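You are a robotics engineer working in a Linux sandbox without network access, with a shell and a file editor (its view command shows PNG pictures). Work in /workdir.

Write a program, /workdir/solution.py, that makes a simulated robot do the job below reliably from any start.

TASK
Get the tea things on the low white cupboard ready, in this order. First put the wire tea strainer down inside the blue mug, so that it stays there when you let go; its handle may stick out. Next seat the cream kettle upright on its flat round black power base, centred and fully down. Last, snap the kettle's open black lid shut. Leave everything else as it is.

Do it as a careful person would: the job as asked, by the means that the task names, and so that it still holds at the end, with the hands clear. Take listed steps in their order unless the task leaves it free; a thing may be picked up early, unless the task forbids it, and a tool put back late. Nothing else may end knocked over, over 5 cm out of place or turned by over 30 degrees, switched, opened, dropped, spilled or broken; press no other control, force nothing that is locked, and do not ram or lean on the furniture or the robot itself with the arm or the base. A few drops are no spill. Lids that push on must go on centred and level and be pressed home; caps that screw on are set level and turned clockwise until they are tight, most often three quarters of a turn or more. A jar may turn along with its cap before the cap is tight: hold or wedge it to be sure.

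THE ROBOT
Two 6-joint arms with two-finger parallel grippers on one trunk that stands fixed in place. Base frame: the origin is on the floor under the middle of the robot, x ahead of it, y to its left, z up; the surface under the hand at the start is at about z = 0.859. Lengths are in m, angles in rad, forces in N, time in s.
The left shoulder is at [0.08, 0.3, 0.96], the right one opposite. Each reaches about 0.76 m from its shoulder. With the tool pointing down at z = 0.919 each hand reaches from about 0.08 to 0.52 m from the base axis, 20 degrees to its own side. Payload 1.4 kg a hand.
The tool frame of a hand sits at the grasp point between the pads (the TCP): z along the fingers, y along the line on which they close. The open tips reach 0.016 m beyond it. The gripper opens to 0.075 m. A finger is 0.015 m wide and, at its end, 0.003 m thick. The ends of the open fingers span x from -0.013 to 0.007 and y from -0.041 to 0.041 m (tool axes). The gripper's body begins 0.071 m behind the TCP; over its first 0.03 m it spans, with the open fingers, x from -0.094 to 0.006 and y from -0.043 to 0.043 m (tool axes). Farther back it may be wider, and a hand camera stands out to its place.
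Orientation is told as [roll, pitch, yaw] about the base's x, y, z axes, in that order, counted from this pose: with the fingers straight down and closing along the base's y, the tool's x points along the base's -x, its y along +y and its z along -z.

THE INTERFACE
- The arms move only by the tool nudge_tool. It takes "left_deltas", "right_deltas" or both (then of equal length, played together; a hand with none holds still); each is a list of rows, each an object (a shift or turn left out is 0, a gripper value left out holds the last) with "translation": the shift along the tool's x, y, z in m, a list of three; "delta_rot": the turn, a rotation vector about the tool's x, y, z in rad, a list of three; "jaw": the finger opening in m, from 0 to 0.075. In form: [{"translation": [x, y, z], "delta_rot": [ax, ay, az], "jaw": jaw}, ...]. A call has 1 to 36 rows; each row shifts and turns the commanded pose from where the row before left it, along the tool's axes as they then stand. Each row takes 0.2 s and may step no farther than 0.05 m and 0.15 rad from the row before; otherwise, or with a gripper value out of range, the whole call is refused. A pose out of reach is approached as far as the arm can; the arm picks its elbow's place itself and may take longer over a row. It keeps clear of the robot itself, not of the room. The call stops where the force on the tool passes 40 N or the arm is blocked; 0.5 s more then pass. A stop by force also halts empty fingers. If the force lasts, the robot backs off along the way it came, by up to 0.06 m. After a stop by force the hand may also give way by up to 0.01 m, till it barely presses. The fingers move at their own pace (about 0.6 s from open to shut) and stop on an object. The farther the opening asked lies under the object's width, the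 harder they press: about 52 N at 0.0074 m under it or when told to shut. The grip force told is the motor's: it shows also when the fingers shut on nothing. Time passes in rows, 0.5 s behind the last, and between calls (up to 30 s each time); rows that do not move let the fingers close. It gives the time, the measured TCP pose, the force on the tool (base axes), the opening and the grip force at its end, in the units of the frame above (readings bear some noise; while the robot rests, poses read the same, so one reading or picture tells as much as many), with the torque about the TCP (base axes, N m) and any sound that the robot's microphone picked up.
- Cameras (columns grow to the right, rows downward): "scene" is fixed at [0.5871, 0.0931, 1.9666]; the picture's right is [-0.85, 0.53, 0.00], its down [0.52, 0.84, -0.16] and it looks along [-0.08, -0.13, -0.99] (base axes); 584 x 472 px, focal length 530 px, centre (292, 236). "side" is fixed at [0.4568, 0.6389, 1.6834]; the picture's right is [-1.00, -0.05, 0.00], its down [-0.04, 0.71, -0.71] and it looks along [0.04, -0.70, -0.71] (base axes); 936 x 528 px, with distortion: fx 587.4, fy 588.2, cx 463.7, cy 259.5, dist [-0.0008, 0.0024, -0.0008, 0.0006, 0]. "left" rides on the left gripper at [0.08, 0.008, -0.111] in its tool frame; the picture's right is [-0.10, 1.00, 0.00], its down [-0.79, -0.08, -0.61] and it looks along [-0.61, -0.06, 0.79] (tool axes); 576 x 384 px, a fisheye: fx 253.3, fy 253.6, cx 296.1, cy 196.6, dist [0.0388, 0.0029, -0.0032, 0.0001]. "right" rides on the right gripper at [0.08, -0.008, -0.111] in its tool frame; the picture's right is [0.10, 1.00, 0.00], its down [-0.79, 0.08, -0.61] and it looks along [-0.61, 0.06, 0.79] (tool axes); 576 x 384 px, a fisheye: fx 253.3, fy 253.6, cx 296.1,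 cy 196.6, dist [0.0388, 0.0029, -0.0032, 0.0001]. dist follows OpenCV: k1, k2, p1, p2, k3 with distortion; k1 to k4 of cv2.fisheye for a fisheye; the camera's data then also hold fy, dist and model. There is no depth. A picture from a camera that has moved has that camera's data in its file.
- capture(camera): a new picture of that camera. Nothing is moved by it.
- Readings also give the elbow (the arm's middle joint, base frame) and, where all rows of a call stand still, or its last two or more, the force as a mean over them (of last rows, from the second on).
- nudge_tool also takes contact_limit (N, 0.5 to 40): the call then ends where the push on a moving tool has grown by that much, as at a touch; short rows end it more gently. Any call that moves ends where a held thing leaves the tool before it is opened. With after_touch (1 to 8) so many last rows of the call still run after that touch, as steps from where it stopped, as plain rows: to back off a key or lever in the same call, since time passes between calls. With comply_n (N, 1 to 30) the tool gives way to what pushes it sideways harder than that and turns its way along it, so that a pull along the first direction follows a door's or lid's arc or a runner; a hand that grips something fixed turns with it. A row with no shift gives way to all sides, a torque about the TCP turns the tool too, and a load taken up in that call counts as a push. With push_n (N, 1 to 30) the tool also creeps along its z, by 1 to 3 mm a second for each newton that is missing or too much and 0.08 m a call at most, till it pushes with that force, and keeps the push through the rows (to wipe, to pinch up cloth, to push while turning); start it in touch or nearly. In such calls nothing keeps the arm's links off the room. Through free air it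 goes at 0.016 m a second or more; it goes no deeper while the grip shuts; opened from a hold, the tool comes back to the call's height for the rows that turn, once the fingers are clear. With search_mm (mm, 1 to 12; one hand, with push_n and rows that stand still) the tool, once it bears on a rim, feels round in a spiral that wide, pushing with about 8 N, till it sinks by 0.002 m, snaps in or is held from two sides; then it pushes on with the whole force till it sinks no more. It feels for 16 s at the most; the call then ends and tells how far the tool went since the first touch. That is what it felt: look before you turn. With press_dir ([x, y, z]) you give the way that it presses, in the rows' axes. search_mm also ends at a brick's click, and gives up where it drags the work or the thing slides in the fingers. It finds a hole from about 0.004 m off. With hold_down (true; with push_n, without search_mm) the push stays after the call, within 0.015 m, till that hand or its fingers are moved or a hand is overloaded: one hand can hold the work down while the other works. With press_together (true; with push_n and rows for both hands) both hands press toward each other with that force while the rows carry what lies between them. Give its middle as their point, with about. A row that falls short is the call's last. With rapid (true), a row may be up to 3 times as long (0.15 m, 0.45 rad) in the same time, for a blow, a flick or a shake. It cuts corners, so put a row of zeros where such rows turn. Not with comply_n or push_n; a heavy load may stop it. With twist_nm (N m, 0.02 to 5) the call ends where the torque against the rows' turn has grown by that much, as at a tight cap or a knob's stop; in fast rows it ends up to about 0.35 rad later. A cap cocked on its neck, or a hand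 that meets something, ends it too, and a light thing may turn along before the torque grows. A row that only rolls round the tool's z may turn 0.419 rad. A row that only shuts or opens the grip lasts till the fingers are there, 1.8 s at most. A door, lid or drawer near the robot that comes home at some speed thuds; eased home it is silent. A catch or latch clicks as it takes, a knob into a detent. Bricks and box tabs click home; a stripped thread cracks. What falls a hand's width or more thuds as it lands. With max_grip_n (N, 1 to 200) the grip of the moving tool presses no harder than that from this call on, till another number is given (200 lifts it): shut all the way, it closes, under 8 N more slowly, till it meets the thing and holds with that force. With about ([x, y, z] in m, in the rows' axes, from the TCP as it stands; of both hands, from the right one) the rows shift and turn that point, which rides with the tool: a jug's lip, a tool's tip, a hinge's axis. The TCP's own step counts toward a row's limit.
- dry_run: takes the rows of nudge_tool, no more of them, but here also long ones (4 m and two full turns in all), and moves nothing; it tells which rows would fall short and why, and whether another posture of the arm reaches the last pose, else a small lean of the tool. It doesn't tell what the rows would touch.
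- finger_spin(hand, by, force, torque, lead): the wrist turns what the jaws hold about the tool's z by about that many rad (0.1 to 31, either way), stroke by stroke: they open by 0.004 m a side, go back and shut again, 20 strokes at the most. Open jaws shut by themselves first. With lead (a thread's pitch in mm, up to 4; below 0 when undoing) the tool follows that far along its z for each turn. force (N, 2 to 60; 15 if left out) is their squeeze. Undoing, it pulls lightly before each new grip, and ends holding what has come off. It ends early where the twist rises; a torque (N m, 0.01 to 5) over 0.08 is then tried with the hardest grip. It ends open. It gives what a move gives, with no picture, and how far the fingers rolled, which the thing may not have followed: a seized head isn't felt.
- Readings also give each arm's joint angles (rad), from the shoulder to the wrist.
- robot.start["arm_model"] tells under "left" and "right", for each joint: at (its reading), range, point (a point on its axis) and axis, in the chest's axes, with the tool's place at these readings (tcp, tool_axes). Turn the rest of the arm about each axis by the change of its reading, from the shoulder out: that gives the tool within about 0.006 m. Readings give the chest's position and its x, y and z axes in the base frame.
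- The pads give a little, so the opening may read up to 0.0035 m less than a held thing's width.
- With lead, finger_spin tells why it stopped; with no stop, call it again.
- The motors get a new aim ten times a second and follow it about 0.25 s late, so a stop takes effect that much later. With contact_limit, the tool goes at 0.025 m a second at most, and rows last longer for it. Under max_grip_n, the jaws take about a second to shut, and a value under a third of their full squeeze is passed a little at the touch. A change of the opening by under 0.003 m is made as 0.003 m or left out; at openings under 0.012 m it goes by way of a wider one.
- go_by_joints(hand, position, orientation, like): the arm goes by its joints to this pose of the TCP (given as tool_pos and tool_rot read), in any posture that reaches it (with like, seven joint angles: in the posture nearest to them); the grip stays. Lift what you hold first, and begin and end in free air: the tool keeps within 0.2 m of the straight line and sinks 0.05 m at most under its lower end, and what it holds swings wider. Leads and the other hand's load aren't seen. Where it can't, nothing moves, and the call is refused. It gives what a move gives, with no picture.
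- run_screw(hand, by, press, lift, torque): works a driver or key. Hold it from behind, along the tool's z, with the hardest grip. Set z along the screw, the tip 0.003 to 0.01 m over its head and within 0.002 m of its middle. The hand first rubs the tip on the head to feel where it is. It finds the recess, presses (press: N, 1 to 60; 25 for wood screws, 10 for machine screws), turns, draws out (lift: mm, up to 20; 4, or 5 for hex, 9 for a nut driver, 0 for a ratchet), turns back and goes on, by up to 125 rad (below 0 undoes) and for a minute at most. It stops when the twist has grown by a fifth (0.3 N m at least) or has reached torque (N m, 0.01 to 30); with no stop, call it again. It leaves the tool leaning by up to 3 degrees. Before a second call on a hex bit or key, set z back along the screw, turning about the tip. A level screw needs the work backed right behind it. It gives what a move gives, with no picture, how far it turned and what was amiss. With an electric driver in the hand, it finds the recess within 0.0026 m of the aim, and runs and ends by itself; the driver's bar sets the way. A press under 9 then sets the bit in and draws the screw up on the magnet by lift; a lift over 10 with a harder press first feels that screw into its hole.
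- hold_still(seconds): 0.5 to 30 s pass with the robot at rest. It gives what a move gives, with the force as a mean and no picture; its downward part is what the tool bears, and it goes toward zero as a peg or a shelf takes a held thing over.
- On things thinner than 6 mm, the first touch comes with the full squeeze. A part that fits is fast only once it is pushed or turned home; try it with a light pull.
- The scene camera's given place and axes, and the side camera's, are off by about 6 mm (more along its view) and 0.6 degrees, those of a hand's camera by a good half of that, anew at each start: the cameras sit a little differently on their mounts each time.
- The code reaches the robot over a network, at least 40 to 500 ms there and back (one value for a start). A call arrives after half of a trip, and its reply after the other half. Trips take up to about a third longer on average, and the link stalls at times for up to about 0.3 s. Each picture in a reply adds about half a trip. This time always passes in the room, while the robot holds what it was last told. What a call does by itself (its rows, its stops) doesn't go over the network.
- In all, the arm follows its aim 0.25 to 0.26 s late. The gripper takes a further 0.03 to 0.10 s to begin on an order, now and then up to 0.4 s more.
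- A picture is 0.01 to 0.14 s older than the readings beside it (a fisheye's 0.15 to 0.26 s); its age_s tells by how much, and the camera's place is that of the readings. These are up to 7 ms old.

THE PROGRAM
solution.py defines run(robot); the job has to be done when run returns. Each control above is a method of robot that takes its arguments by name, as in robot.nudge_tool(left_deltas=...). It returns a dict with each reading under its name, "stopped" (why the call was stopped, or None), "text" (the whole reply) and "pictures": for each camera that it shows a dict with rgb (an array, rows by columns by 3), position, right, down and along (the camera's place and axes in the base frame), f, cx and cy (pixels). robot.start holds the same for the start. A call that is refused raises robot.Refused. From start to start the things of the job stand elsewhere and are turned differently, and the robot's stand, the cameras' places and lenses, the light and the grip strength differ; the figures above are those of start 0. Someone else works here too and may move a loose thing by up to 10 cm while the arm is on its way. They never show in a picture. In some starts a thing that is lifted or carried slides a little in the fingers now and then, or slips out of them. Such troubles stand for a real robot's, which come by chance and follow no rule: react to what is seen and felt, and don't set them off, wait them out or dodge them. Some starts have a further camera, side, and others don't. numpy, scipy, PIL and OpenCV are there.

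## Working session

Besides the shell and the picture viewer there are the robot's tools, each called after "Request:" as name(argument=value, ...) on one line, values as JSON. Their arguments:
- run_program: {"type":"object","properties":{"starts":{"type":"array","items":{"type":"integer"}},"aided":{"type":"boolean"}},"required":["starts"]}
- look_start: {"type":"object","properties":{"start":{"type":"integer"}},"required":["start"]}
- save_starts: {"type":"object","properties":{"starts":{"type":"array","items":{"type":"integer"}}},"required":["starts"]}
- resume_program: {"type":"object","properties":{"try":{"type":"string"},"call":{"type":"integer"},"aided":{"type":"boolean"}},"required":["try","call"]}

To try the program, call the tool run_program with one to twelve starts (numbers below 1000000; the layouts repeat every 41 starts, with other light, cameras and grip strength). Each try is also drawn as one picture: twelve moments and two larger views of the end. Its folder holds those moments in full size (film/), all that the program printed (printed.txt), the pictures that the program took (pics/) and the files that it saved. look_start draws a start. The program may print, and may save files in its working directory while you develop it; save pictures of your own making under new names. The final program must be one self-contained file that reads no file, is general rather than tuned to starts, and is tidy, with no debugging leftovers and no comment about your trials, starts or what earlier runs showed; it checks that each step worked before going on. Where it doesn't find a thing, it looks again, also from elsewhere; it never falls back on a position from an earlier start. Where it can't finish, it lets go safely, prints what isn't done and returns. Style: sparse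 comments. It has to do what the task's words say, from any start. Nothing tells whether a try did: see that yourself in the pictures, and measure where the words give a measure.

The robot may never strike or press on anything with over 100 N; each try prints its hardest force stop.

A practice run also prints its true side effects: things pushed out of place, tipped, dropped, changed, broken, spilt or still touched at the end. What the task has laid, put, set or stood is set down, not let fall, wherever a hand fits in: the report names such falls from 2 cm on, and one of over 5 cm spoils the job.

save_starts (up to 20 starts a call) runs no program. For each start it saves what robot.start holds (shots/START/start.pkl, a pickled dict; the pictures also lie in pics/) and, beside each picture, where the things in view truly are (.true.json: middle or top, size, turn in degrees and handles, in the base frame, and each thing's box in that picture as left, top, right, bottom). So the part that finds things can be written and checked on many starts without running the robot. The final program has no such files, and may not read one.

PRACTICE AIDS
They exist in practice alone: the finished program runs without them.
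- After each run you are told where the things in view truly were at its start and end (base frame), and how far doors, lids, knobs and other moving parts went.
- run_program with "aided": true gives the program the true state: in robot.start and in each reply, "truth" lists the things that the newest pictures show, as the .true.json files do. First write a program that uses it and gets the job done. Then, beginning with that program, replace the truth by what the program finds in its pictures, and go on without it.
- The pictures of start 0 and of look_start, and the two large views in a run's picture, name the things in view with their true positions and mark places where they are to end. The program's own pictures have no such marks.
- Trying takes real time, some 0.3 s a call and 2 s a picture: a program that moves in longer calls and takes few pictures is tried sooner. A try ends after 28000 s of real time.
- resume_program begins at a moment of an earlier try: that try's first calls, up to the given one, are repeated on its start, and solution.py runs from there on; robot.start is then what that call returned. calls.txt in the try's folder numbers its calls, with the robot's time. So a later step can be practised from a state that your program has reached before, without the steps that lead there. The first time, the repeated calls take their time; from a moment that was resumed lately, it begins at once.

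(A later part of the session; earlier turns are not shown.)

```bash
cd /workdir; mkdir -p dev; cat > dev/table.py <<'E'
import json,glob,pickle,numpy as np,os
for s in range(41):
    if not os.path.exists(f'shots/{s}'): continue
    T={}
    for f in sorted(glob.glob(f'shots/{s}/pics/*.true.json')):
        for t in json.load(open(f))['things']:
            k=t['name']+('_top' if 'top' in t else '')
            T.setdefault(k,t)
    st=pickle.load(open(f'shots/{s}/start.pkl','rb'))
    def g(k):
        t=T.get(k)
        if not t: return 'none'
        return f"{t.get('centre',t.get('top'))} y{t.get('yaw')} sz{t.get('size')}"
    print(s,'STR',g('tea strainer'),T['tea strainer'].get('handles'),T['tea strainer'].get('tilt'),'| MUG',g('mug_top'),g('mug'),'| KET',g('kettle'),T['kettle']['handles'],'| BASE',g('kettle base'),'| lid',T['kettle lid']['now'],'| bl',g('blender'))
    print('    ',sorted(k for k in T if k not in('tea strainer','mug_top','kettle','kettle base','kettle lid','blender','blender cord','blender drive','blender jug','blender lid','blender speed dial','kettle base cord','kettle base_top','kettle switch','left cupboard door','right cupboard door')), st['left_tool_pos'],st['right_tool_pos'],st['chest position'],np.round(st['pictures']['scene']['position'],2), st['pictures']['scene']['f'], st['pictures']['scene']['rgb'].shape)
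E
python3 dev/table.py
```

```text
0 STR [0.49, -0.18, 0.884] y-90.0 sz[0.184, 0.065, 0.047] [[0.49, -0.14, 0.874]] 0 | MUG [0.749, -0.082, 0.867] y44.0 sz[0.051, 0.051] none | KET [0.569, 0.02, 0.958] y-180.0 sz[0.219, 0.156, 0.196] [[0.475, 0.02, 0.973]] | BASE [0.679, 0.255, 0.871] y139.0 sz[0.179, 0.179, 0.023] | lid 81.9 | bl [0.62, -0.34, 0.935] y-90.0 sz[0.17, 0.17, 0.15]
     [] [0.398, 0.3027, 0.8852] [0.3978, -0.3, 0.8841] [0.0001, -0.0001, 0.9599] [0.59 0.09 1.97] 529.8 (472, 584, 3)
1 STR [0.375, -0.207, 0.884] y-84.0 sz[0.184, 0.065, 0.047] [[0.371, -0.167, 0.874]] 0 | MUG none [0.563, -0.147, 0.907] y173.0 sz[0.116, 0.078, 0.095] | KET [0.459, 0.04, 0.958] y167.0 sz[0.219, 0.156, 0.196] [[0.368, 0.06, 0.973]] | BASE [0.666, 0.159, 0.871] y-40.0 sz[0.179, 0.179, 0.023] | lid 81.9 | bl [0.52, -0.34, 0.935] y-90.0 sz[0.17, 0.17, 0.15]
     ['mug'] [0.398, 0.2994, 0.8845] [0.3056, -0.2981, 0.8841] [0.0, -0.0001, 0.9599] [0.5  0.28 1.92] 483.6 (472, 584, 3)
2 STR [0.454, -0.141, 0.884] y173.0 sz[0.184, 0.065, 0.047] [[0.494, -0.146, 0.874]] 0 | MUG [0.622, -0.15, 0.867] y2.0 sz[0.051, 0.051] [0.64, -0.149, 0.907] y2.0 sz[0.116, 0.078, 0.095] | KET [0.519, 0.02, 0.958] y-180.0 sz[0.219, 0.156, 0.196] [[0.425, 0.02, 0.973]] | BASE [0.716, 0.159, 0.871] y-14.0 sz[0.179, 0.179, 0.023] | lid 81.9 | bl [0.57, -0.34, 0.935] y-90.0 sz[0.17, 0.17, 0.15]
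     ['mug'] [0.3984, 0.299, 0.8855] [0.3062, -0.2991, 0.8845] [-0.0001, -0.0001, 0.9599] [0.54 0.23 1.94] 563.2 (472, 584, 3)
3 STR [0.422, -0.2, 0.884] y-85.0 sz[0.184, 0.065, 0.047] [[0.419, -0.16, 0.874]] 0 | MUG [0.603, -0.118, 0.867] y-180.0 sz[0.051, 0.051] [0.585, -0.118, 0.907] y-180.0 sz[0.116, 0.078, 0.095] | KET [0.501, 0.049, 0.958] y164.0 sz[0.219, 0.156, 0.196] [[0.411, 0.074, 0.973]] | BASE [0.641, 0.319, 0.871] y-73.0 sz[0.179, 0.179, 0.023] | lid 81.9 | bl [0.57, -0.29, 0.935] y-90.0 sz[0.17, 0.17, 0.15]
     ['mug'] [0.3979, 0.3024, 0.8851] [0.3044, -0.3, 0.884] [0.0, -0.0, 0.9599] [0.45 0.12 2.02] 524.4 (472, 584, 3)
4 STR [0.44, -0.13, 0.884] y-90.0 sz[0.184, 0.065, 0.047] [[0.44, -0.09, 0.874]] 0 | MUG [0.584, -0.143, 0.867] y175.0 sz[0.051, 0.051] [0.566, -0.141, 0.907] y175.0 sz[0.116, 0.078, 0.095] | KET [0.5, 0.096, 0.958] y-180.0 sz[0.219, 0.156, 0.196] [[0.406, 0.096, 0.973]] | BASE [0.616, 0.291, 0.871] y178.0 sz[0.179, 0.179, 0.023] | lid 81.9 | bl [0.57, -0.29, 0.935] y-90.0 sz[0.17, 0.17, 0.15]
     ['mug'] [0.3986, 0.2996, 0.8853] [0.3064, -0.2991, 0.8845] [-0.0001, 0.0, 0.96] [0.57 0.07 1.99] 535.8 (472, 584, 3)
5 STR [0.506, -0.146, 0.884] y0.0 sz[0.184, 0.065, 0.047] [[0.466, -0.146, 0.874]] 0 | MUG [0.684, -0.056, 0.867] y-83.0 sz[0.051, 0.051] [0.686, -0.074, 0.907] y-83.0 sz[0.116, 0.078, 0.095] | KET [0.519, 0.07, 0.958] y-180.0 sz[0.219, 0.156, 0.196] [[0.425, 0.07, 0.973]] | BASE [0.717, 0.209, 0.871] y82.0 sz[0.179, 0.179, 0.023] | lid 81.9 | bl [0.57, -0.29, 0.935] y-90.0 sz[0.17, 0.17, 0.15]
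     ['mug'] [0.3972, 0.3024, 0.8844] [0.3048, -0.3019, 0.8841] [-0.0002, -0.0001, 0.96] [ 0.45 -0.09  1.99] 648.4 (472, 584, 3)
6 STR [0.49, -0.23, 0.884] y-90.0 sz[0.184, 0.065, 0.047] [[0.49, -0.19, 0.874]] 0 | MUG [0.628, -0.184, 0.867] y-96.0 sz[0.051, 0.051] [0.626, -0.202, 0.907] y-96.0 sz[0.116, 0.078, 0.095] | KET [0.527, -0.008, 0.958] y172.0 sz[0.219, 0.156, 0.196] [[0.434, 0.005, 0.973]] | BASE [0.591, 0.226, 0.871] y-95.0 sz[0.179, 0.179, 0.023] | lid 81.9 | bl [0.62, -0.39, 0.935] y-90.0 sz[0.17, 0.17, 0.15]
     ['mug'] [0.3981, 0.2965, 0.8858] [0.3971, -0.2981, 0.8847] [0.0001, -0.0001, 0.9601] [0.47 0.43 2.23] 648.4 (472, 584, 3)
7 STR [0.44, -0.13, 0.884] y-90.0 sz[0.184, 0.065, 0.047] [[0.44, -0.09, 0.874]] 0 | MUG [0.593, -0.114, 0.867] y155.0 sz[0.051, 0.051] [0.577, -0.106, 0.907] y155.0 sz[0.116, 0.078, 0.095] | KET [0.519, 0.07, 0.958] y-180.0 sz[0.219, 0.156, 0.196] [[0.425, 0.07, 0.973]] | BASE [0.702, 0.293, 0.871] y133.0 sz[0.179, 0.179, 0.023] | lid 81.9 | bl [0.57, -0.29, 0.935] y-90.0 sz[0.17, 0.17, 0.15]
     ['mug'] [0.3971, 0.2989, 0.8854] [0.3072, -0.2985, 0.8844] [0.0, -0.0001, 0.96] [0.51 0.46 2.29] 648.4 (472, 584, 3)
8 STR [0.44, -0.23, 0.884] y-90.0 sz[0.184, 0.065, 0.047] [[0.44, -0.19, 0.874]] 0 | MUG [0.645, -0.188, 0.867] y172.0 sz[0.051, 0.051] [0.627, -0.186, 0.907] y172.0 sz[0.116, 0.078, 0.095] | KET [0.519, -0.03, 0.958] y-180.0 sz[0.219, 0.156, 0.196] [[0.425, -0.03, 0.973]] | BASE [0.609, 0.233, 0.871] y-138.0 sz[0.179, 0.179, 0.023] | lid 81.9 | bl [0.57, -0.39, 0.935] y-90.0 sz[0.17, 0.17, 0.15]
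     ['mug'] [0.3951, 0.3032, 0.8876] [0.3058, -0.2996, 0.8848] [0.0002, -0.0, 0.9601] [ 0.46 -0.3   1.93] 648.4 (472, 584, 3)
9 STR [0.365, -0.188, 0.884] y-86.0 sz[0.184, 0.065, 0.047] [[0.362, -0.148, 0.874]] 3 | MUG [0.556, -0.069, 0.867] y-12.0 sz[0.051, 0.051] [0.574, -0.073, 0.907] y-12.0 sz[0.116, 0.078, 0.095] | KET [0.469, 0.07, 0.958] y-180.0 sz[0.219, 0.156, 0.196] [[0.375, 0.07, 0.973]] | BASE [0.563, 0.301, 0.871] y-129.0 sz[0.179, 0.179, 0.023] | lid 81.9 | bl [0.52, -0.29, 0.935] y-90.0 sz[0.17, 0.17, 0.15]
     ['mug'] [0.398, 0.303, 0.8858] [0.3015, -0.2448, 0.8846] [0.0, -0.0, 0.9601] [0.43 0.34 1.95] 550.1 (472, 584, 3)
10 STR [0.48, -0.277, 0.884] y95.0 sz[0.184, 0.065, 0.047] [[0.483, -0.317, 0.874]] 0 | MUG [0.602, -0.197, 0.867] y-3.0 sz[0.051, 0.051] [0.62, -0.198, 0.907] y-3.0 sz[0.116, 0.078, 0.095] | KET [0.565, 0.018, 0.958] y-179.0 sz[0.219, 0.156, 0.196] [[0.471, 0.017, 0.973]] | BASE [0.745, 0.144, 0.872] y152.0 sz[0.179, 0.179, 0.023] | lid 82.0 | bl [0.62, -0.34, 0.935] y-90.0 sz[0.17, 0.17, 0.15]
     ['mug'] [0.3977, 0.3032, 0.8856] [0.3257, -0.5383, 0.8864] [0.0, 0.0, 0.9599] [ 0.48 -0.39  2.04] 648.4 (472, 584, 3)
11 STR [0.44, -0.18, 0.884] y-90.0 sz[0.184, 0.065, 0.047] [[0.44, -0.14, 0.874]] 0 | MUG [0.611, -0.189, 0.867] y98.0 sz[0.051, 0.051] [0.608, -0.171, 0.907] y98.0 sz[0.116, 0.078, 0.095] | KET [0.516, 0.019, 0.958] y-180.0 sz[0.219, 0.156, 0.196] [[0.423, 0.018, 0.973]] | BASE [0.692, 0.142, 0.871] y108.0 sz[0.179, 0.179, 0.023] | lid 82.0 | bl [0.57, -0.34, 0.935] y-90.0 sz[0.17, 0.17, 0.15]
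     ['mug'] [0.3979, 0.3015, 0.8849] [0.3051, -0.2997, 0.8846] [0.0001, -0.0, 0.96] [ 0.48 -0.15  1.97] 616.7 (472, 584, 3)
12 STR [0.47, -0.205, 0.884] y97.0 sz[0.184, 0.065, 0.047] [[0.475, -0.245, 0.874]] 0 | MUG [0.644, -0.118, 0.867] y-166.0 sz[0.051, 0.051] [0.627, -0.122, 0.907] y-166.0 sz[0.116, 0.078, 0.095] | KET [0.569, 0.07, 0.958] y-180.0 sz[0.219, 0.156, 0.196] [[0.475, 0.07, 0.973]] | BASE [0.767, 0.226, 0.871] y-75.0 sz[0.179, 0.179, 0.023] | lid 81.9 | bl [0.62, -0.29, 0.935] y-90.0 sz[0.17, 0.17, 0.15]
     ['mug'] [0.3969, 0.3032, 0.8868] [0.3984, -0.3033, 0.8858] [-0.0001, 0.0001, 0.9601] [0.53 0.3  1.96] 572.1 (472, 584, 3)
13 STR [0.469, -0.296, 0.884] y-77.0 sz[0.184, 0.065, 0.047] [[0.46, -0.257, 0.874]] 0 | MUG [0.598, -0.23, 0.867] y94.0 sz[0.051, 0.051] [0.597, -0.212, 0.907] y94.0 sz[0.116, 0.078, 0.095] | KET [0.568, -0.031, 0.958] y180.0 sz[0.219, 0.156, 0.196] [[0.474, -0.031, 0.973]] | BASE [0.725, 0.082, 0.871] y161.0 sz[0.179, 0.179, 0.023] | lid 82.0 | bl [0.62, -0.39, 0.935] y-90.0 sz[0.17, 0.17, 0.15]
     ['mug'] [0.3962, 0.2981, 0.8859] [0.3052, -0.5586, 0.8868] [0.0, 0.0001, 0.9601] [ 0.54 -0.01  2.08] 606.5 (472, 584, 3)
14 STR [0.44, -0.18, 0.884] y-90.0 sz[0.184, 0.065, 0.047] [[0.44, -0.14, 0.874]] 0 | MUG [0.554, -0.15, 0.867] y-105.0 sz[0.051, 0.051] [0.549, -0.167, 0.907] y-105.0 sz[0.116, 0.078, 0.095] | KET [0.517, 0.019, 0.958] y180.0 sz[0.219, 0.156, 0.196] [[0.423, 0.019, 0.973]] | BASE [0.678, 0.134, 0.871] y-55.0 sz[0.179, 0.179, 0.023] | lid 82.0 | bl [0.57, -0.34, 0.935] y-90.0 sz[0.17, 0.17, 0.15]
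     ['mug'] [0.398, 0.2996, 0.8849] [0.3086, -0.2995, 0.8848] [-0.0, 0.0001, 0.9602] [ 0.56 -0.17  1.95] 636.4 (472, 584, 3)
15 STR [0.44, -0.18, 0.884] y-90.0 sz[0.184, 0.065, 0.047] [[0.44, -0.14, 0.874]] 0 | MUG [0.593, -0.181, 0.867] y-161.0 sz[0.051, 0.051] [0.576, -0.187, 0.907] y-161.0 sz[0.116, 0.078, 0.095] | KET [0.519, 0.015, 0.958] y-4.0 sz[0.219, 0.156, 0.196] [[0.613, 0.008, 0.973]] | BASE [0.624, 0.295, 0.871] y-75.0 sz[0.179, 0.179, 0.023] | lid 81.9 | bl [0.57, -0.34, 0.935] y-90.0 sz[0.17, 0.17, 0.15]
     ['mug'] [0.3998, 0.3032, 0.8859] [0.3056, -0.3, 0.8846] [0.0001, 0.0002, 0.96] [0.35 0.11 2.  ] 604.5 (472, 584, 3)
16 STR [0.36, -0.168, 0.884] y91.0 sz[0.184, 0.065, 0.047] [[0.361, -0.208, 0.874]] 0 | MUG [0.551, -0.093, 0.867] y150.0 sz[0.051, 0.051] [0.535, -0.084, 0.907] y150.0 sz[0.116, 0.078, 0.095] | KET [0.467, 0.069, 0.958] y180.0 sz[0.219, 0.156, 0.196] [[0.374, 0.07, 0.973]] | BASE [0.628, 0.184, 0.871] y22.0 sz[0.179, 0.179, 0.023] | lid 82.0 | bl [0.52, -0.29, 0.935] y-90.0 sz[0.17, 0.17, 0.15]
     ['mug'] [0.3963, 0.2993, 0.8863] [0.3088, -0.3001, 0.8847] [0.0001, 0.0001, 0.96] [0.36 0.43 2.27] 648.4 (472, 584, 3)
17 STR [0.421, -0.186, 0.884] y80.0 sz[0.184, 0.065, 0.047] [[0.414, -0.226, 0.874]] 0 | MUG [0.606, -0.144, 0.867] y-123.0 sz[0.051, 0.051] [0.596, -0.159, 0.907] y-123.0 sz[0.116, 0.078, 0.095] | KET [0.519, 0.02, 0.958] y-180.0 sz[0.219, 0.156, 0.196] [[0.425, 0.02, 0.973]] | BASE [0.615, 0.273, 0.871] y-127.0 sz[0.179, 0.179, 0.023] | lid 81.9 | bl [0.57, -0.34, 0.935] y-90.0 sz[0.17, 0.17, 0.15]
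     ['mug'] [0.3971, 0.3032, 0.8855] [0.3064, -0.3014, 0.8844] [-0.0002, -0.0001, 0.9599] [0.5  0.22 1.96] 601.4 (472, 584, 3)
18 STR [0.44, -0.18, 0.884] y-90.0 sz[0.184, 0.065, 0.047] [[0.44, -0.14, 0.874]] 0 | MUG [0.579, -0.184, 0.867] y48.0 sz[0.051, 0.051] [0.591, -0.171, 0.907] y48.0 sz[0.116, 0.078, 0.095] | KET [0.527, 0.043, 0.958] y11.0 sz[0.219, 0.156, 0.196] [[0.619, 0.061, 0.973]] | BASE [0.672, 0.129, 0.871] y-83.0 sz[0.179, 0.179, 0.023] | lid 81.9 | bl [0.57, -0.34, 0.935] y-90.0 sz[0.17, 0.17, 0.15]
     ['mug'] [0.3973, 0.3013, 0.8853] [0.3064, -0.3001, 0.8848] [-0.0001, -0.0002, 0.96] [ 0.26 -0.15  2.3 ] 648.4 (472, 584, 3)
19 STR [0.364, -0.14, 0.884] y-99.0 sz[0.184, 0.065, 0.047] [[0.371, -0.1, 0.874]] 0 | MUG [0.508, -0.085, 0.867] y-131.0 sz[0.051, 0.051] [0.496, -0.099, 0.907] y-131.0 sz[0.116, 0.078, 0.095] | KET [0.469, 0.07, 0.958] y-180.0 sz[0.219, 0.156, 0.196] [[0.375, 0.07, 0.973]] | BASE [0.584, 0.302, 0.871] y-40.0 sz[0.179, 0.179, 0.023] | lid 81.9 | bl [0.52, -0.29, 0.935] y-90.0 sz[0.17, 0.17, 0.15]
     ['mug'] [0.394, 0.3007, 0.8911] [0.3059, -0.3003, 0.8847] [0.0, 0.0001, 0.96] [0.52 0.07 2.01] 535.1 (472, 584, 3)
20 STR [0.406, -0.176, 0.884] y86.0 sz[0.184, 0.065, 0.047] [[0.403, -0.216, 0.874]] 0 | MUG [0.558, -0.135, 0.867] y8.0 sz[0.051, 0.051] [0.576, -0.132, 0.907] y8.0 sz[0.116, 0.078, 0.095] | KET [0.517, 0.019, 0.958] y180.0 sz[0.219, 0.156, 0.196] [[0.423, 0.019, 0.973]] | BASE [0.676, 0.133, 0.871] y-116.0 sz[0.179, 0.179, 0.023] | lid 82.0 | bl [0.57, -0.34, 0.935] y-90.0 sz[0.17, 0.17, 0.15]
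     ['mug'] [0.3974, 0.3038, 0.8857] [0.3062, -0.3003, 0.8844] [0.0, -0.0, 0.96] [ 0.58 -0.22  1.93] 636.4 (472, 584, 3)
21 STR [0.39, -0.23, 0.884] y-90.0 sz[0.184, 0.065, 0.047] [[0.39, -0.19, 0.874]] 0 | MUG [0.493, -0.168, 0.867] y-100.0 sz[0.051, 0.051] [0.49, -0.186, 0.907] y-100.0 sz[0.116, 0.078, 0.095] | KET [0.467, -0.031, 0.958] y-180.0 sz[0.219, 0.156, 0.196] [[0.374, -0.031, 0.973]] | BASE [0.627, 0.084, 0.871] y176.0 sz[0.179, 0.179, 0.023] | lid 82.0 | bl [0.52, -0.39, 0.935] y-90.0 sz[0.17, 0.17, 0.15]
     ['mug'] [0.3969, 0.2979, 0.8856] [0.3089, -0.3024, 0.8848] [0.0, -0.0001, 0.96] [0.44 0.1  1.95] 601.0 (472, 584, 3)
22 STR [0.47, -0.24, 0.884] y93.0 sz[0.184, 0.065, 0.047] [[0.472, -0.28, 0.874]] 0 | MUG [0.663, -0.177, 0.867] y-107.0 sz[0.051, 0.051] [0.658, -0.194, 0.907] y-107.0 sz[0.116, 0.078, 0.095] | KET [0.569, -0.03, 0.958] y-180.0 sz[0.219, 0.156, 0.196] [[0.475, -0.03, 0.973]] | BASE [0.628, 0.245, 0.871] y178.0 sz[0.179, 0.179, 0.023] | lid 81.9 | bl [0.62, -0.39, 0.935] y-90.0 sz[0.17, 0.17, 0.15]
     ['mug'] [0.3973, 0.2976, 0.8848] [0.3938, -0.3008, 0.8842] [0.0, -0.0001, 0.96] [ 0.53 -0.09  1.97] 556.7 (472, 584, 3)
23 STR [0.421, -0.218, 0.884] y-90.0 sz[0.184, 0.065, 0.047] [[0.421, -0.178, 0.874]] 0 | MUG [0.556, -0.17, 0.867] y173.0 sz[0.051, 0.051] [0.538, -0.168, 0.907] y173.0 sz[0.116, 0.078, 0.095] | KET [0.518, 0.019, 0.958] y-180.0 sz[0.219, 0.156, 0.196] [[0.424, 0.019, 0.973]] | BASE [0.675, 0.131, 0.871] y84.0 sz[0.179, 0.179, 0.023] | lid 82.0 | bl [0.57, -0.34, 0.935] y-90.0 sz[0.17, 0.17, 0.15]
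     ['mug'] [0.3988, 0.3005, 0.8856] [0.306, -0.3004, 0.8842] [-0.0001, 0.0001, 0.9601] [ 0.56 -0.04  1.96] 630.9 (472, 584, 3)
24 STR [0.431, -0.247, 0.884] y-85.0 sz[0.184, 0.065, 0.047] [[0.428, -0.207, 0.874]] 0 | MUG [0.587, -0.232, 0.867] y86.0 sz[0.051, 0.051] [0.588, -0.214, 0.907] y86.0 sz[0.116, 0.078, 0.095] | KET [0.471, -0.067, 0.958] y162.0 sz[0.219, 0.156, 0.196] [[0.382, -0.037, 0.973]] | BASE [0.653, -0.005, 0.876] y127.0 sz[0.179, 0.179, 0.023] | lid 81.8 | bl [0.57, -0.39, 0.935] y-90.0 sz[0.17, 0.17, 0.15]
     ['mug'] [0.3964, 0.3001, 0.8847] [0.305, -0.2997, 0.8844] [-0.0001, 0.0001, 0.96] [ 0.28 -0.07  1.96] 648.4 (472, 584, 3)
25 STR [0.47, -0.217, 0.884] y82.0 sz[0.184, 0.065, 0.047] [[0.465, -0.257, 0.874]] 0 | MUG [0.702, -0.083, 0.867] y-12.0 sz[0.051, 0.051] [0.72, -0.087, 0.907] y-12.0 sz[0.116, 0.078, 0.095] | KET [0.569, 0.07, 0.958] y-180.0 sz[0.219, 0.156, 0.196] [[0.475, 0.07, 0.973]] | BASE [0.657, 0.28, 0.871] y-158.0 sz[0.179, 0.179, 0.023] | lid 81.9 | bl [0.62, -0.29, 0.935] y-90.0 sz[0.17, 0.17, 0.15]
     ['mug'] [0.3959, 0.302, 0.886] [0.3976, -0.303, 0.8852] [-0.0001, -0.0, 0.96] [0.54 0.16 1.98] 565.5 (472, 584, 3)
26 STR [0.49, -0.13, 0.884] y-90.0 sz[0.184, 0.065, 0.047] [[0.49, -0.09, 0.874]] 0 | MUG [0.613, -0.112, 0.867] y108.0 sz[0.051, 0.051] [0.607, -0.095, 0.907] y108.0 sz[0.116, 0.078, 0.095] | KET [0.569, 0.07, 0.958] y-180.0 sz[0.219, 0.156, 0.196] [[0.475, 0.07, 0.973]] | BASE [0.546, 0.335, 0.871] y-108.0 sz[0.179, 0.179, 0.023] | lid 81.9 | bl [0.62, -0.29, 0.935] y-90.0 sz[0.17, 0.17, 0.15]
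     ['mug'] [0.3977, 0.2993, 0.886] [0.3976, -0.3028, 0.885] [0.0, 0.0001, 0.9599] [0.64 0.04 1.97] 648.4 (472, 584, 3)
27 STR [0.44, -0.18, 0.884] y-90.0 sz[0.184, 0.065, 0.047] [[0.44, -0.14, 0.874]] 0 | MUG [0.574, -0.168, 0.867] y18.0 sz[0.051, 0.051] [0.591, -0.163, 0.907] y18.0 sz[0.116, 0.078, 0.095] | KET [0.516, 0.018, 0.958] y-179.0 sz[0.219, 0.156, 0.196] [[0.423, 0.017, 0.973]] | BASE [0.689, 0.137, 0.871] y174.0 sz[0.179, 0.179, 0.023] | lid 82.0 | bl [0.57, -0.34, 0.935] y-90.0 sz[0.17, 0.17, 0.15]
     ['mug'] [0.3981, 0.3031, 0.8857] [0.307, -0.3017, 0.8847] [0.0001, 0.0001, 0.96] [ 0.46 -0.26  1.94] 648.4 (472, 584, 3)
28 STR [0.413, -0.222, 0.884] y-90.0 sz[0.184, 0.065, 0.047] [[0.413, -0.182, 0.874]] 0 | MUG [0.546, -0.231, 0.867] y42.0 sz[0.051, 0.051] [0.559, -0.219, 0.907] y42.0 sz[0.116, 0.078, 0.095] | KET [0.517, -0.031, 0.958] y180.0 sz[0.219, 0.156, 0.196] [[0.424, -0.031, 0.973]] | BASE [0.677, 0.084, 0.871] y-52.0 sz[0.179, 0.179, 0.023] | lid 82.0 | bl [0.57, -0.39, 0.935] y-90.0 sz[0.17, 0.17, 0.15]
     ['mug'] [0.3981, 0.2994, 0.8852] [0.3066, -0.3003, 0.8841] [0.0002, 0.0002, 0.9601] [ 0.5  -0.15  2.31] 648.4 (472, 584, 3)
29 STR [0.49, -0.18, 0.884] y-90.0 sz[0.184, 0.065, 0.047] [[0.49, -0.14, 0.874]] 0 | MUG [0.594, -0.128, 0.867] y-103.0 sz[0.051, 0.051] [0.59, -0.145, 0.907] y-103.0 sz[0.116, 0.078, 0.095] | KET [0.569, 0.02, 0.958] y-180.0 sz[0.219, 0.156, 0.196] [[0.475, 0.02, 0.973]] | BASE [0.712, 0.25, 0.871] y-171.0 sz[0.179, 0.179, 0.023] | lid 81.9 | bl [0.62, -0.34, 0.935] y-90.0 sz[0.17, 0.17, 0.15]
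     ['mug'] [0.3968, 0.2996, 0.8868] [0.3984, -0.2992, 0.8855] [-0.0, -0.0, 0.9599] [ 0.55 -0.08  1.99] 648.4 (472, 584, 3)
30 STR [0.458, -0.153, 0.884] y94.0 sz[0.184, 0.065, 0.047] [[0.461, -0.193, 0.874]] 0 | MUG [0.637, -0.141, 0.867] y70.0 sz[0.051, 0.051] [0.643, -0.124, 0.907] y70.0 sz[0.116, 0.078, 0.095] | KET [0.524, 0.046, 0.958] y-171.0 sz[0.219, 0.156, 0.196] [[0.432, 0.031, 0.973]] | BASE [0.707, 0.12, 0.876] y119.0 sz[0.179, 0.179, 0.023] | lid 81.8 | bl [0.62, -0.29, 0.935] y-90.0 sz[0.17, 0.17, 0.15]
     ['mug'] [0.3937, 0.3029, 0.8917] [0.3971, -0.302, 0.8853] [0.0, 0.0001, 0.9601] [0.44 0.1  2.  ] 638.8 (472, 584, 3)
31 STR [0.49, -0.18, 0.884] y-90.0 sz[0.184, 0.065, 0.047] [[0.49, -0.14, 0.874]] 0 | MUG [0.614, -0.135, 0.867] y-41.0 sz[0.051, 0.051] [0.628, -0.147, 0.907] y-41.0 sz[0.116, 0.078, 0.095] | KET [0.569, 0.02, 0.958] y-180.0 sz[0.219, 0.156, 0.196] [[0.475, 0.02, 0.973]] | BASE [0.512, 0.228, 0.871] y-102.0 sz[0.179, 0.179, 0.023] | lid 81.9 | bl [0.62, -0.34, 0.935] y-90.0 sz[0.17, 0.17, 0.15]
     ['mug'] [0.3979, 0.2997, 0.885] [0.397, -0.3028, 0.8841] [0.0001, -0.0001, 0.9601] [ 0.5  -0.23  1.93] 648.4 (472, 584, 3)
32 STR [0.471, -0.217, 0.884] y90.0 sz[0.184, 0.065, 0.047] [[0.471, -0.257, 0.874]] 0 | MUG [0.619, -0.198, 0.867] y2.0 sz[0.051, 0.051] [0.637, -0.197, 0.907] y2.0 sz[0.116, 0.078, 0.095] | KET [0.569, -0.03, 0.958] y-180.0 sz[0.219, 0.156, 0.196] [[0.475, -0.03, 0.973]] | BASE [0.767, 0.109, 0.872] y91.0 sz[0.179, 0.179, 0.023] | lid 81.9 | bl [0.62, -0.39, 0.935] y-90.0 sz[0.17, 0.17, 0.15]
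     ['mug'] [0.3983, 0.3029, 0.8852] [0.3966, -0.2995, 0.8843] [-0.0001, 0.0001, 0.9602] [0.5  0.25 1.93] 648.4 (472, 584, 3)
33 STR [0.39, -0.18, 0.884] y-90.0 sz[0.184, 0.065, 0.047] [[0.39, -0.14, 0.874]] 0 | MUG [0.658, -0.118, 0.867] y73.0 sz[0.051, 0.051] [0.663, -0.101, 0.907] y73.0 sz[0.116, 0.078, 0.095] | KET [0.472, 0.041, 0.958] y-169.0 sz[0.219, 0.156, 0.196] [[0.38, 0.023, 0.973]] | BASE [0.558, 0.242, 0.871] y-91.0 sz[0.179, 0.179, 0.023] | lid 81.9 | bl [0.52, -0.34, 0.935] y-90.0 sz[0.17, 0.17, 0.15]
     ['mug'] [0.3972, 0.3012, 0.8855] [0.3068, -0.2997, 0.8849] [0.0, -0.0001, 0.96] [ 0.44 -0.13  1.97] 582.0 (472, 584, 3)
34 STR [0.44, -0.18, 0.884] y-90.0 sz[0.184, 0.065, 0.047] [[0.44, -0.14, 0.874]] 0 | MUG [0.565, -0.157, 0.867] y-83.0 sz[0.051, 0.051] [0.567, -0.175, 0.907] y-83.0 sz[0.116, 0.078, 0.095] | KET [0.519, 0.02, 0.958] y-180.0 sz[0.219, 0.156, 0.196] [[0.425, 0.02, 0.973]] | BASE [0.58, 0.225, 0.871] y-86.0 sz[0.179, 0.179, 0.023] | lid 81.9 | bl [0.57, -0.34, 0.935] y-90.0 sz[0.17, 0.17, 0.15]
     ['mug'] [0.3974, 0.3027, 0.8845] [0.3058, -0.3, 0.8842] [-0.0001, 0.0001, 0.9601] [ 0.44 -0.31  1.91] 648.4 (472, 584, 3)
35 STR [0.44, -0.13, 0.884] y-90.0 sz[0.184, 0.065, 0.047] [[0.44, -0.09, 0.874]] 0 | MUG [0.576, -0.096, 0.867] y171.0 sz[0.051, 0.051] [0.558, -0.093, 0.907] y171.0 sz[0.116, 0.078, 0.095] | KET [0.519, 0.07, 0.958] y-180.0 sz[0.219, 0.156, 0.196] [[0.425, 0.07, 0.973]] | BASE [0.686, 0.321, 0.871] y180.0 sz[0.179, 0.179, 0.023] | lid 81.9 | bl [0.57, -0.29, 0.935] y-90.0 sz[0.17, 0.17, 0.15]
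     ['mug'] [0.3937, 0.3012, 0.8911] [0.3062, -0.3026, 0.8845] [0.0, 0.0001, 0.9601] [0.44 0.37 1.97] 621.7 (472, 584, 3)
36 STR [0.436, -0.223, 0.884] y-88.0 sz[0.184, 0.065, 0.047] [[0.435, -0.183, 0.874]] 0 | MUG [0.707, -0.101, 0.867] y-19.0 sz[0.051, 0.051] none | KET [0.517, 0.019, 0.958] y-180.0 sz[0.219, 0.156, 0.196] [[0.423, 0.019, 0.973]] | BASE [0.679, 0.135, 0.871] y-58.0 sz[0.179, 0.179, 0.023] | lid 82.0 | bl [0.57, -0.34, 0.935] y-90.0 sz[0.17, 0.17, 0.15]
     [] [0.3977, 0.3031, 0.8862] [0.3058, -0.3003, 0.8848] [0.0, 0.0, 0.96] [ 0.43 -0.25  1.95] 632.4 (472, 584, 3)
37 STR [0.458, -0.192, 0.884] y-91.0 sz[0.184, 0.065, 0.047] [[0.458, -0.152, 0.874]] 0 | MUG [0.644, -0.113, 0.867] y163.0 sz[0.051, 0.051] [0.627, -0.108, 0.907] y163.0 sz[0.116, 0.078, 0.095] | KET [0.535, 0.055, 0.958] y179.0 sz[0.219, 0.156, 0.196] [[0.441, 0.057, 0.973]] | BASE [0.54, 0.258, 0.871] y-88.0 sz[0.179, 0.179, 0.023] | lid 81.8 | bl [0.62, -0.29, 0.935] y-90.0 sz[0.17, 0.17, 0.15]
     ['mug'] [0.3987, 0.2976, 0.884] [0.3084, -0.3, 0.8851] [-0.0001, 0.0, 0.96] [ 0.47 -0.09  1.97] 552.6 (472, 584, 3)
38 STR [0.44, -0.13, 0.884] y-90.0 sz[0.184, 0.065, 0.047] [[0.44, -0.09, 0.874]] 0 | MUG [0.69, -0.094, 0.867] y-173.0 sz[0.051, 0.051] [0.672, -0.096, 0.907] y-173.0 sz[0.116, 0.078, 0.095] | KET [0.519, 0.07, 0.958] y-180.0 sz[0.219, 0.156, 0.196] [[0.425, 0.07, 0.973]] | BASE [0.727, 0.262, 0.871] y80.0 sz[0.179, 0.179, 0.023] | lid 81.9 | bl [0.57, -0.29, 0.935] y-90.0 sz[0.17, 0.17, 0.15]
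     ['mug'] [0.3941, 0.3013, 0.8878] [0.3058, -0.3005, 0.8843] [0.0001, -0.0003, 0.9601] [0.52 0.27 1.97] 566.5 (472, 584, 3)
39 STR [0.376, -0.24, 0.884] y-91.0 sz[0.184, 0.065, 0.047] [[0.376, -0.2, 0.874]] 3 | MUG [0.53, -0.224, 0.867] y-171.0 sz[0.051, 0.051] [0.512, -0.227, 0.907] y-171.0 sz[0.116, 0.078, 0.095] | KET [0.469, -0.03, 0.958] y-180.0 sz[0.219, 0.156, 0.196] [[0.375, -0.03, 0.973]] | BASE [0.61, 0.227, 0.871] y127.0 sz[0.179, 0.179, 0.023] | lid 81.9 | bl [0.52, -0.39, 0.935] y-90.0 sz[0.17, 0.17, 0.15]
     ['mug'] [0.394, 0.3028, 0.8923] [0.3076, -0.2994, 0.885] [-0.0002, -0.0001, 0.9599] [0.41 0.17 2.33] 648.4 (472, 584, 3)
```

```bash
cd /workdir; cat > dev/mont.py <<'E'
import sys,pickle,numpy as np,cv2
cam=sys.argv[1]; out=sys.argv[2]; ids=list(map(int,sys.argv[4:])); nc=int(sys.argv[3])
ims=[]
for s in ids:
    p=pickle.load(open(f'shots/{s}/start.pkl','rb'))['pictures']
    im=p[cam]['rgb'].copy() if cam in p else np.zeros((10,10,3),np.uint8)
    cv2.putText(im,str(s),(5,25),0,0.9,(255,255,0),2); ims.append(im)
H=max(i.shape[0] for i in ims);W=max(i.shape[1] for i in ims)
nr=(len(ims)+nc-1)//nc
M=np.zeros((nr*H,nc*W,3),np.uint8)
for k,i in enumerate(ims): M[k//nc*H:k//nc*H+i.shape[0],k%nc*W:k%nc*W+i.shape[1]]=i
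cv2.imwrite(out,M[...,::-1])
E
python3 dev/mont.py scene /tmp/m1.png 3 0 1 2 3 4 5 6 7 8; python3 dev/mont.py side /tmp/m2.png 2 0 1 2 3 4 5
```

```text
(no output)
```

View /tmp/m1.png

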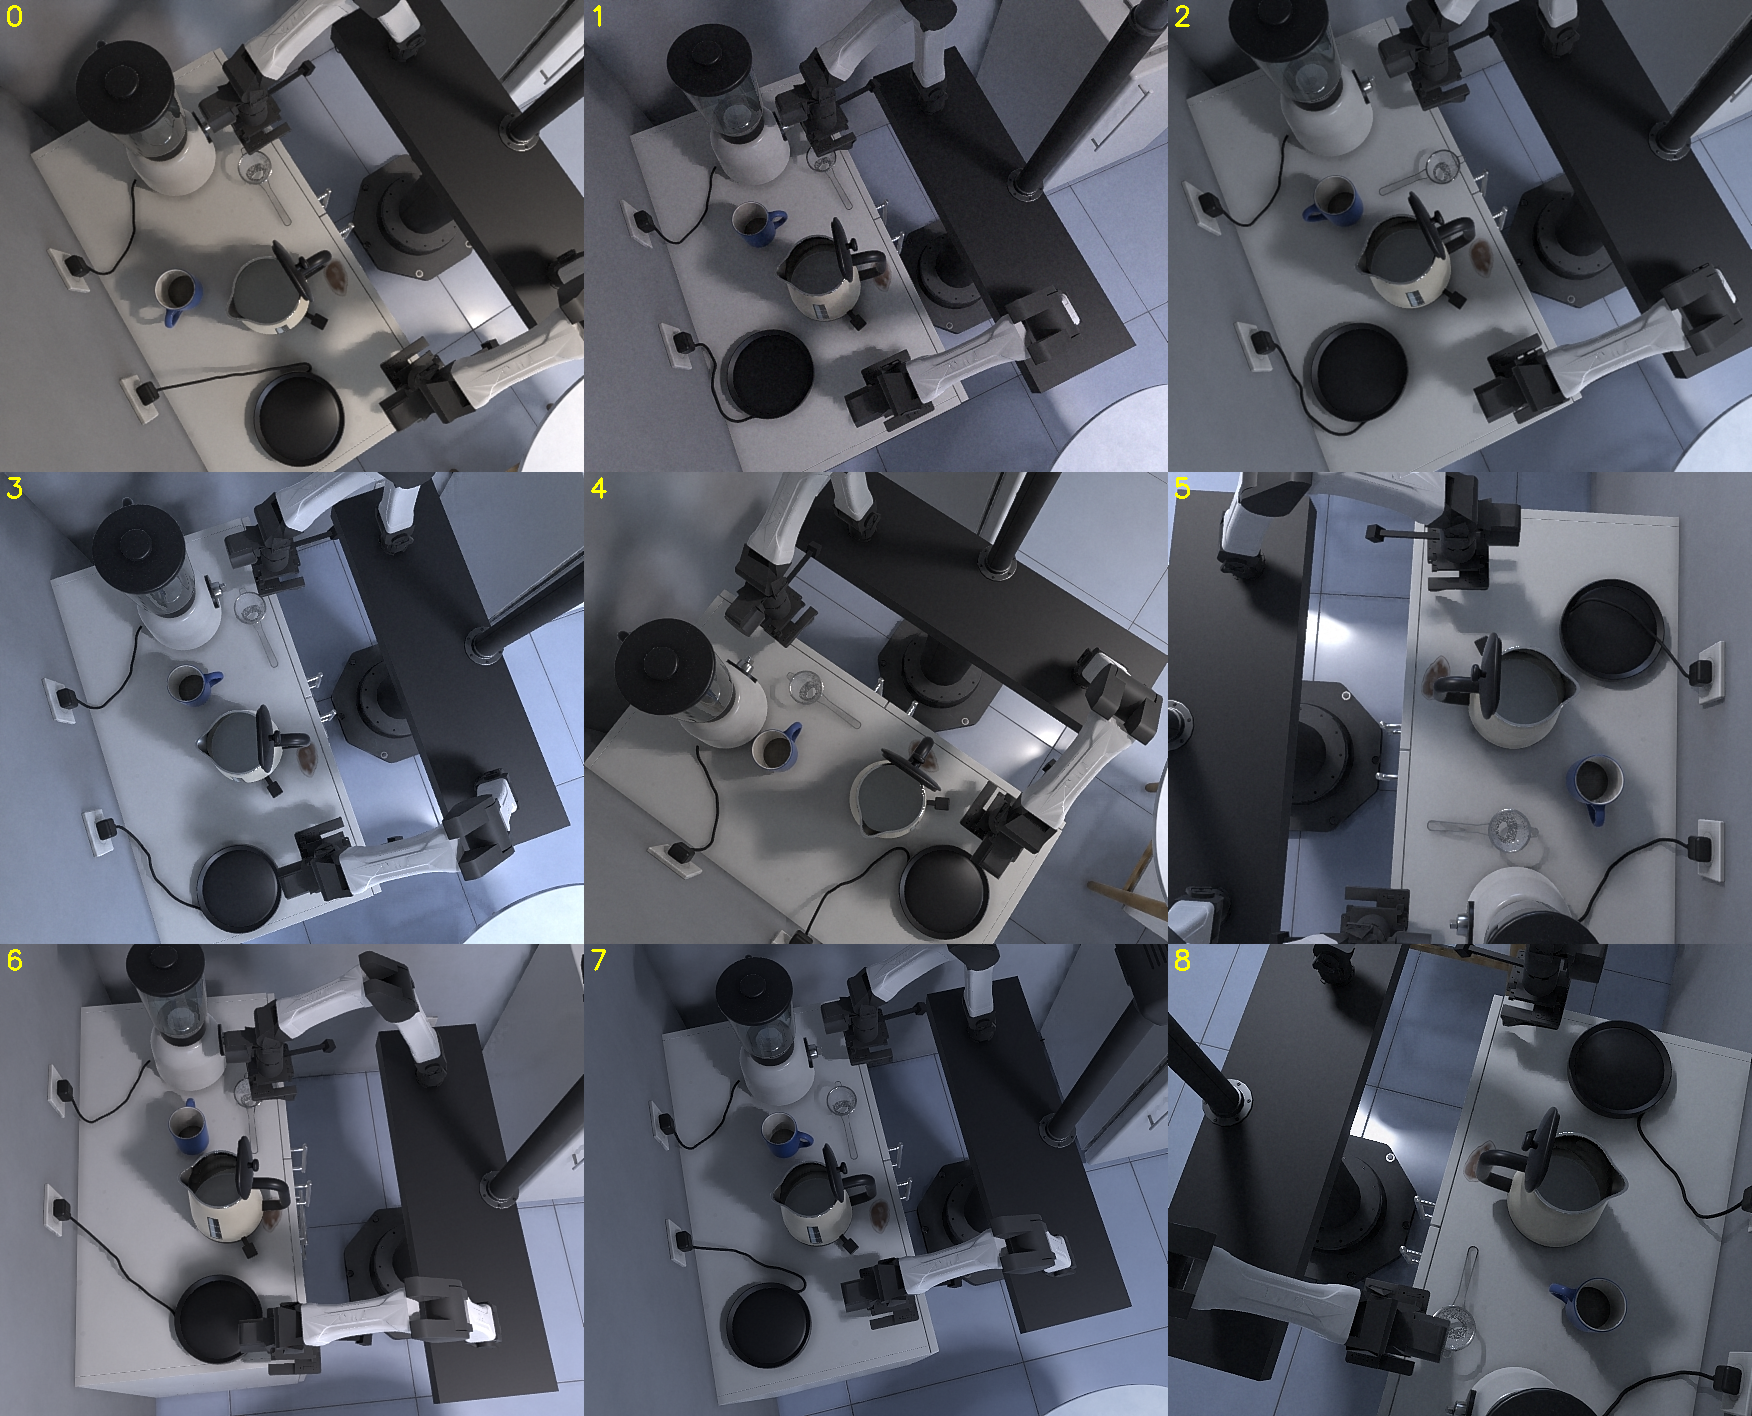

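View /tmp/m2.png

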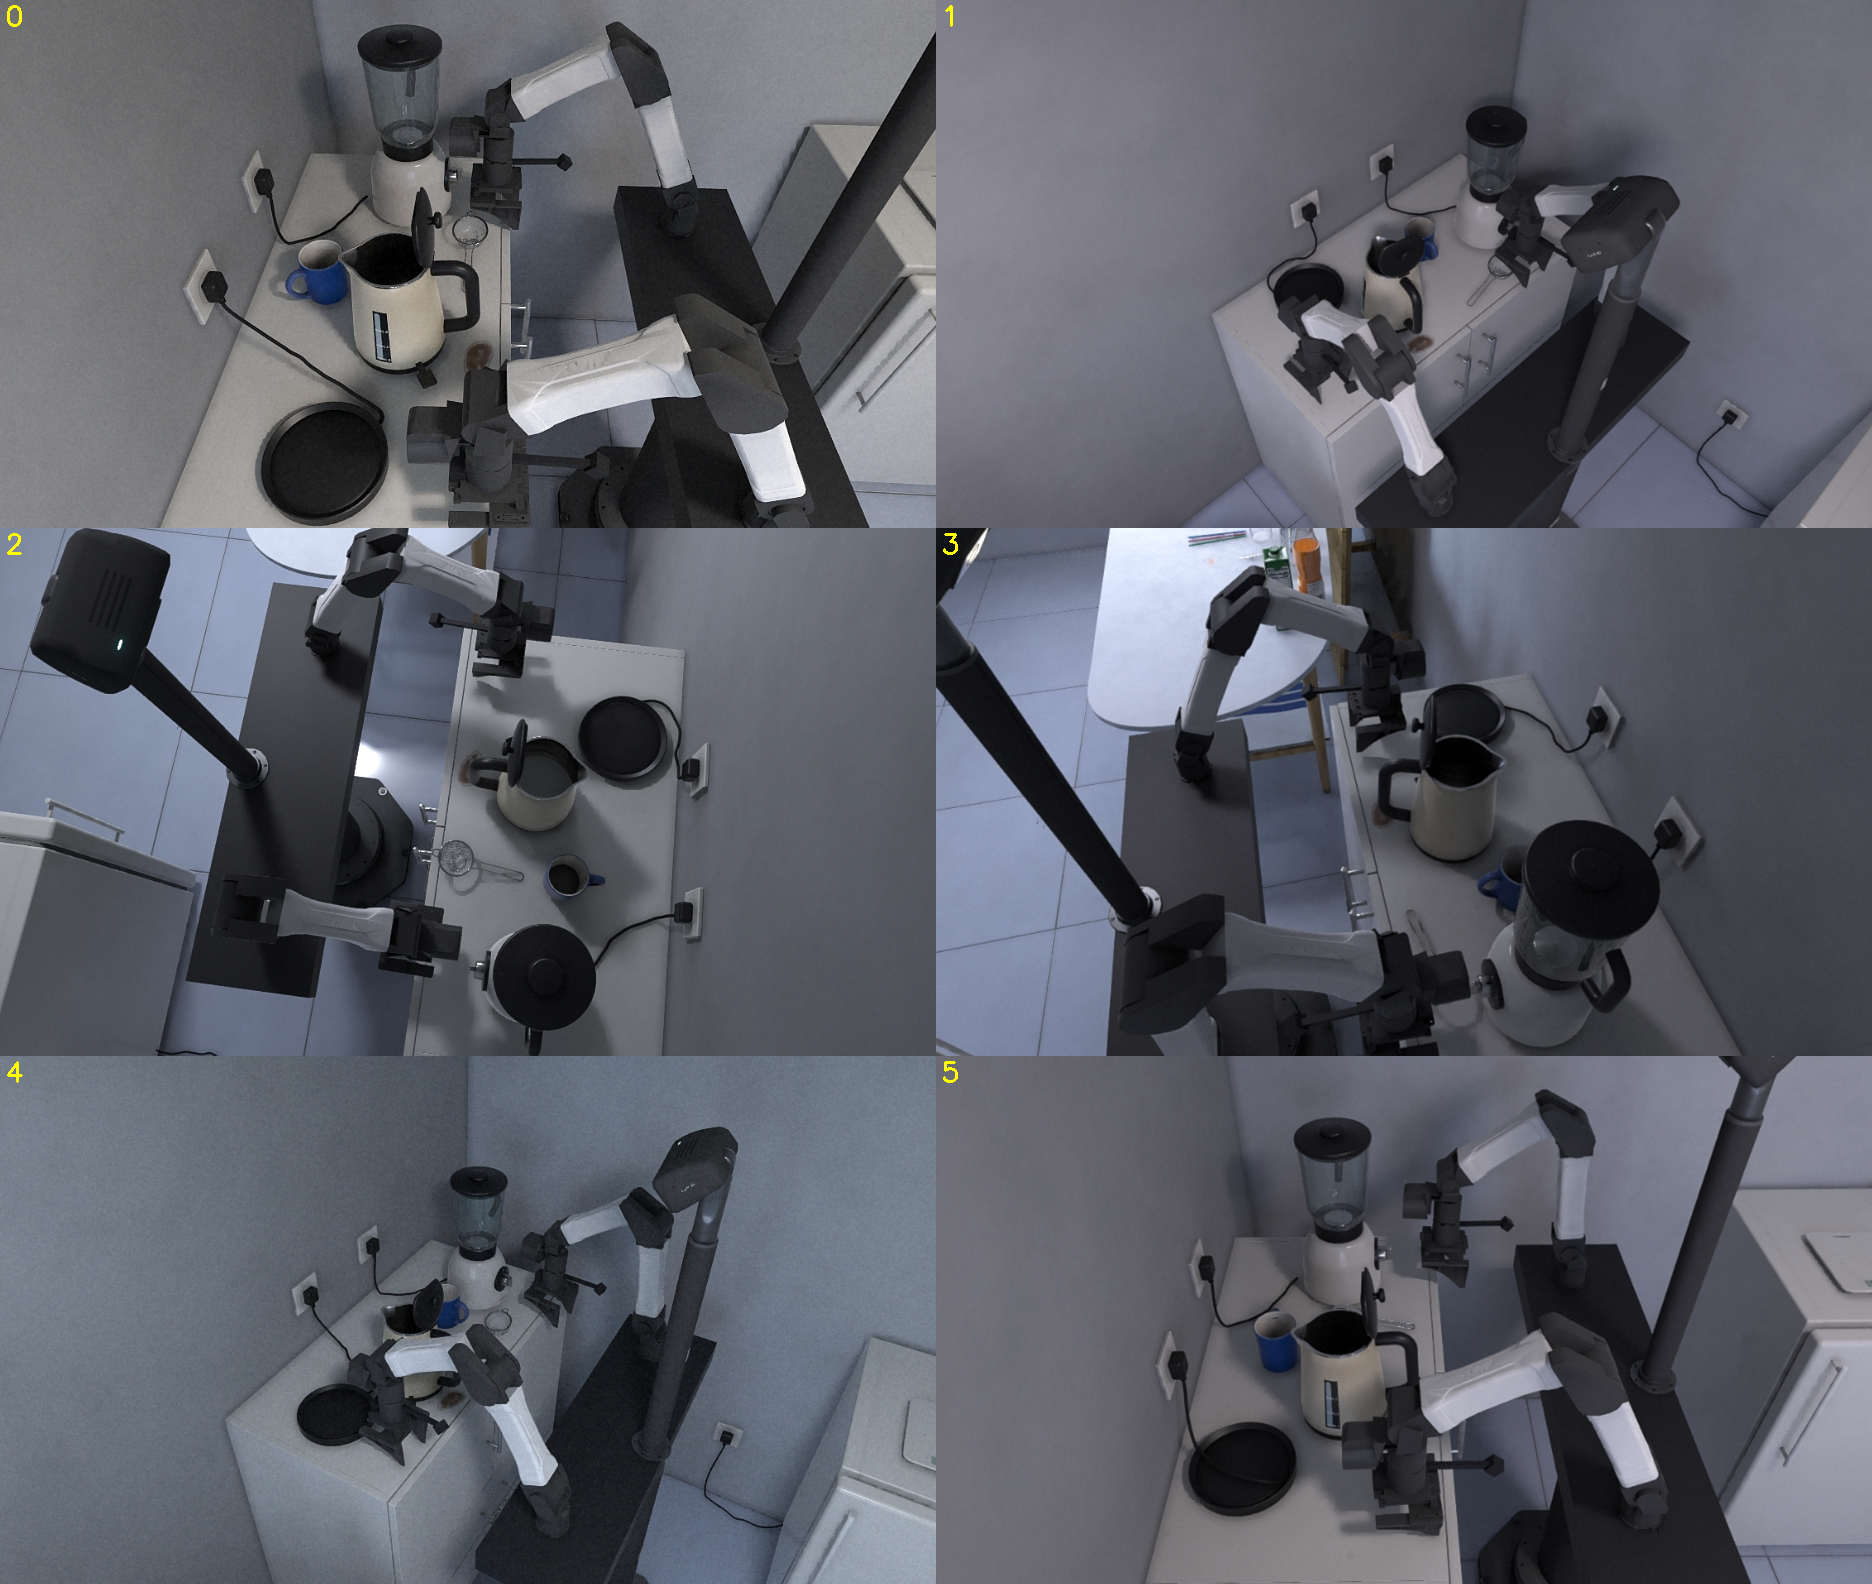

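```bash
cd /workdir; cat > dev/rect.py <<'E'
import sys,pickle,numpy as np,cv2
out=sys.argv[1]; ids=list(map(int,sys.argv[2:]))
ims=[]
for s in ids:
    p=pickle.load(open(f'shots/{s}/start.pkl','rb'))['pictures']['scene']
    xs=np.arange(0.92,0.28,-0.0018); ys=np.arange(0.48,-0.45,-0.0018)
    X,Y=np.meshgrid(xs,ys,indexing='ij'); P=np.stack([X,Y,X*0+0.87],-1)-p['position']
    z=P@p['along']; u=p['cx']+p['f']*(P@p['right'])/z; v=p['cy']+p['f']*(P@p['down'])/z
    im=cv2.remap(p['rgb'],u.astype('f4'),v.astype('f4'),cv2.INTER_CUBIC)
    im=(255*(im/255.)**0.7).astype('u1')
    cv2.putText(im,str(s),(5,25),0,0.9,(255,255,0),2); ims.append(im)
nc=4;H,W=ims[0].shape[:2]
nr=(len(ims)+nc-1)//nc
M=np.zeros((nr*H,nc*W,3),np.uint8)
for k,i in enumerate(ims): M[k//nc*H:k//nc*H+i.shape[0],k%nc*W:k%nc*W+i.shape[1]]=i
cv2.imwrite(out,M[...,::-1])
E
python3 dev/rect.py /tmp/m1.png $(seq 9 24); python3 dev/rect.py /tmp/m2.png $(seq 25 39) 5
```

```text
(no output)
```

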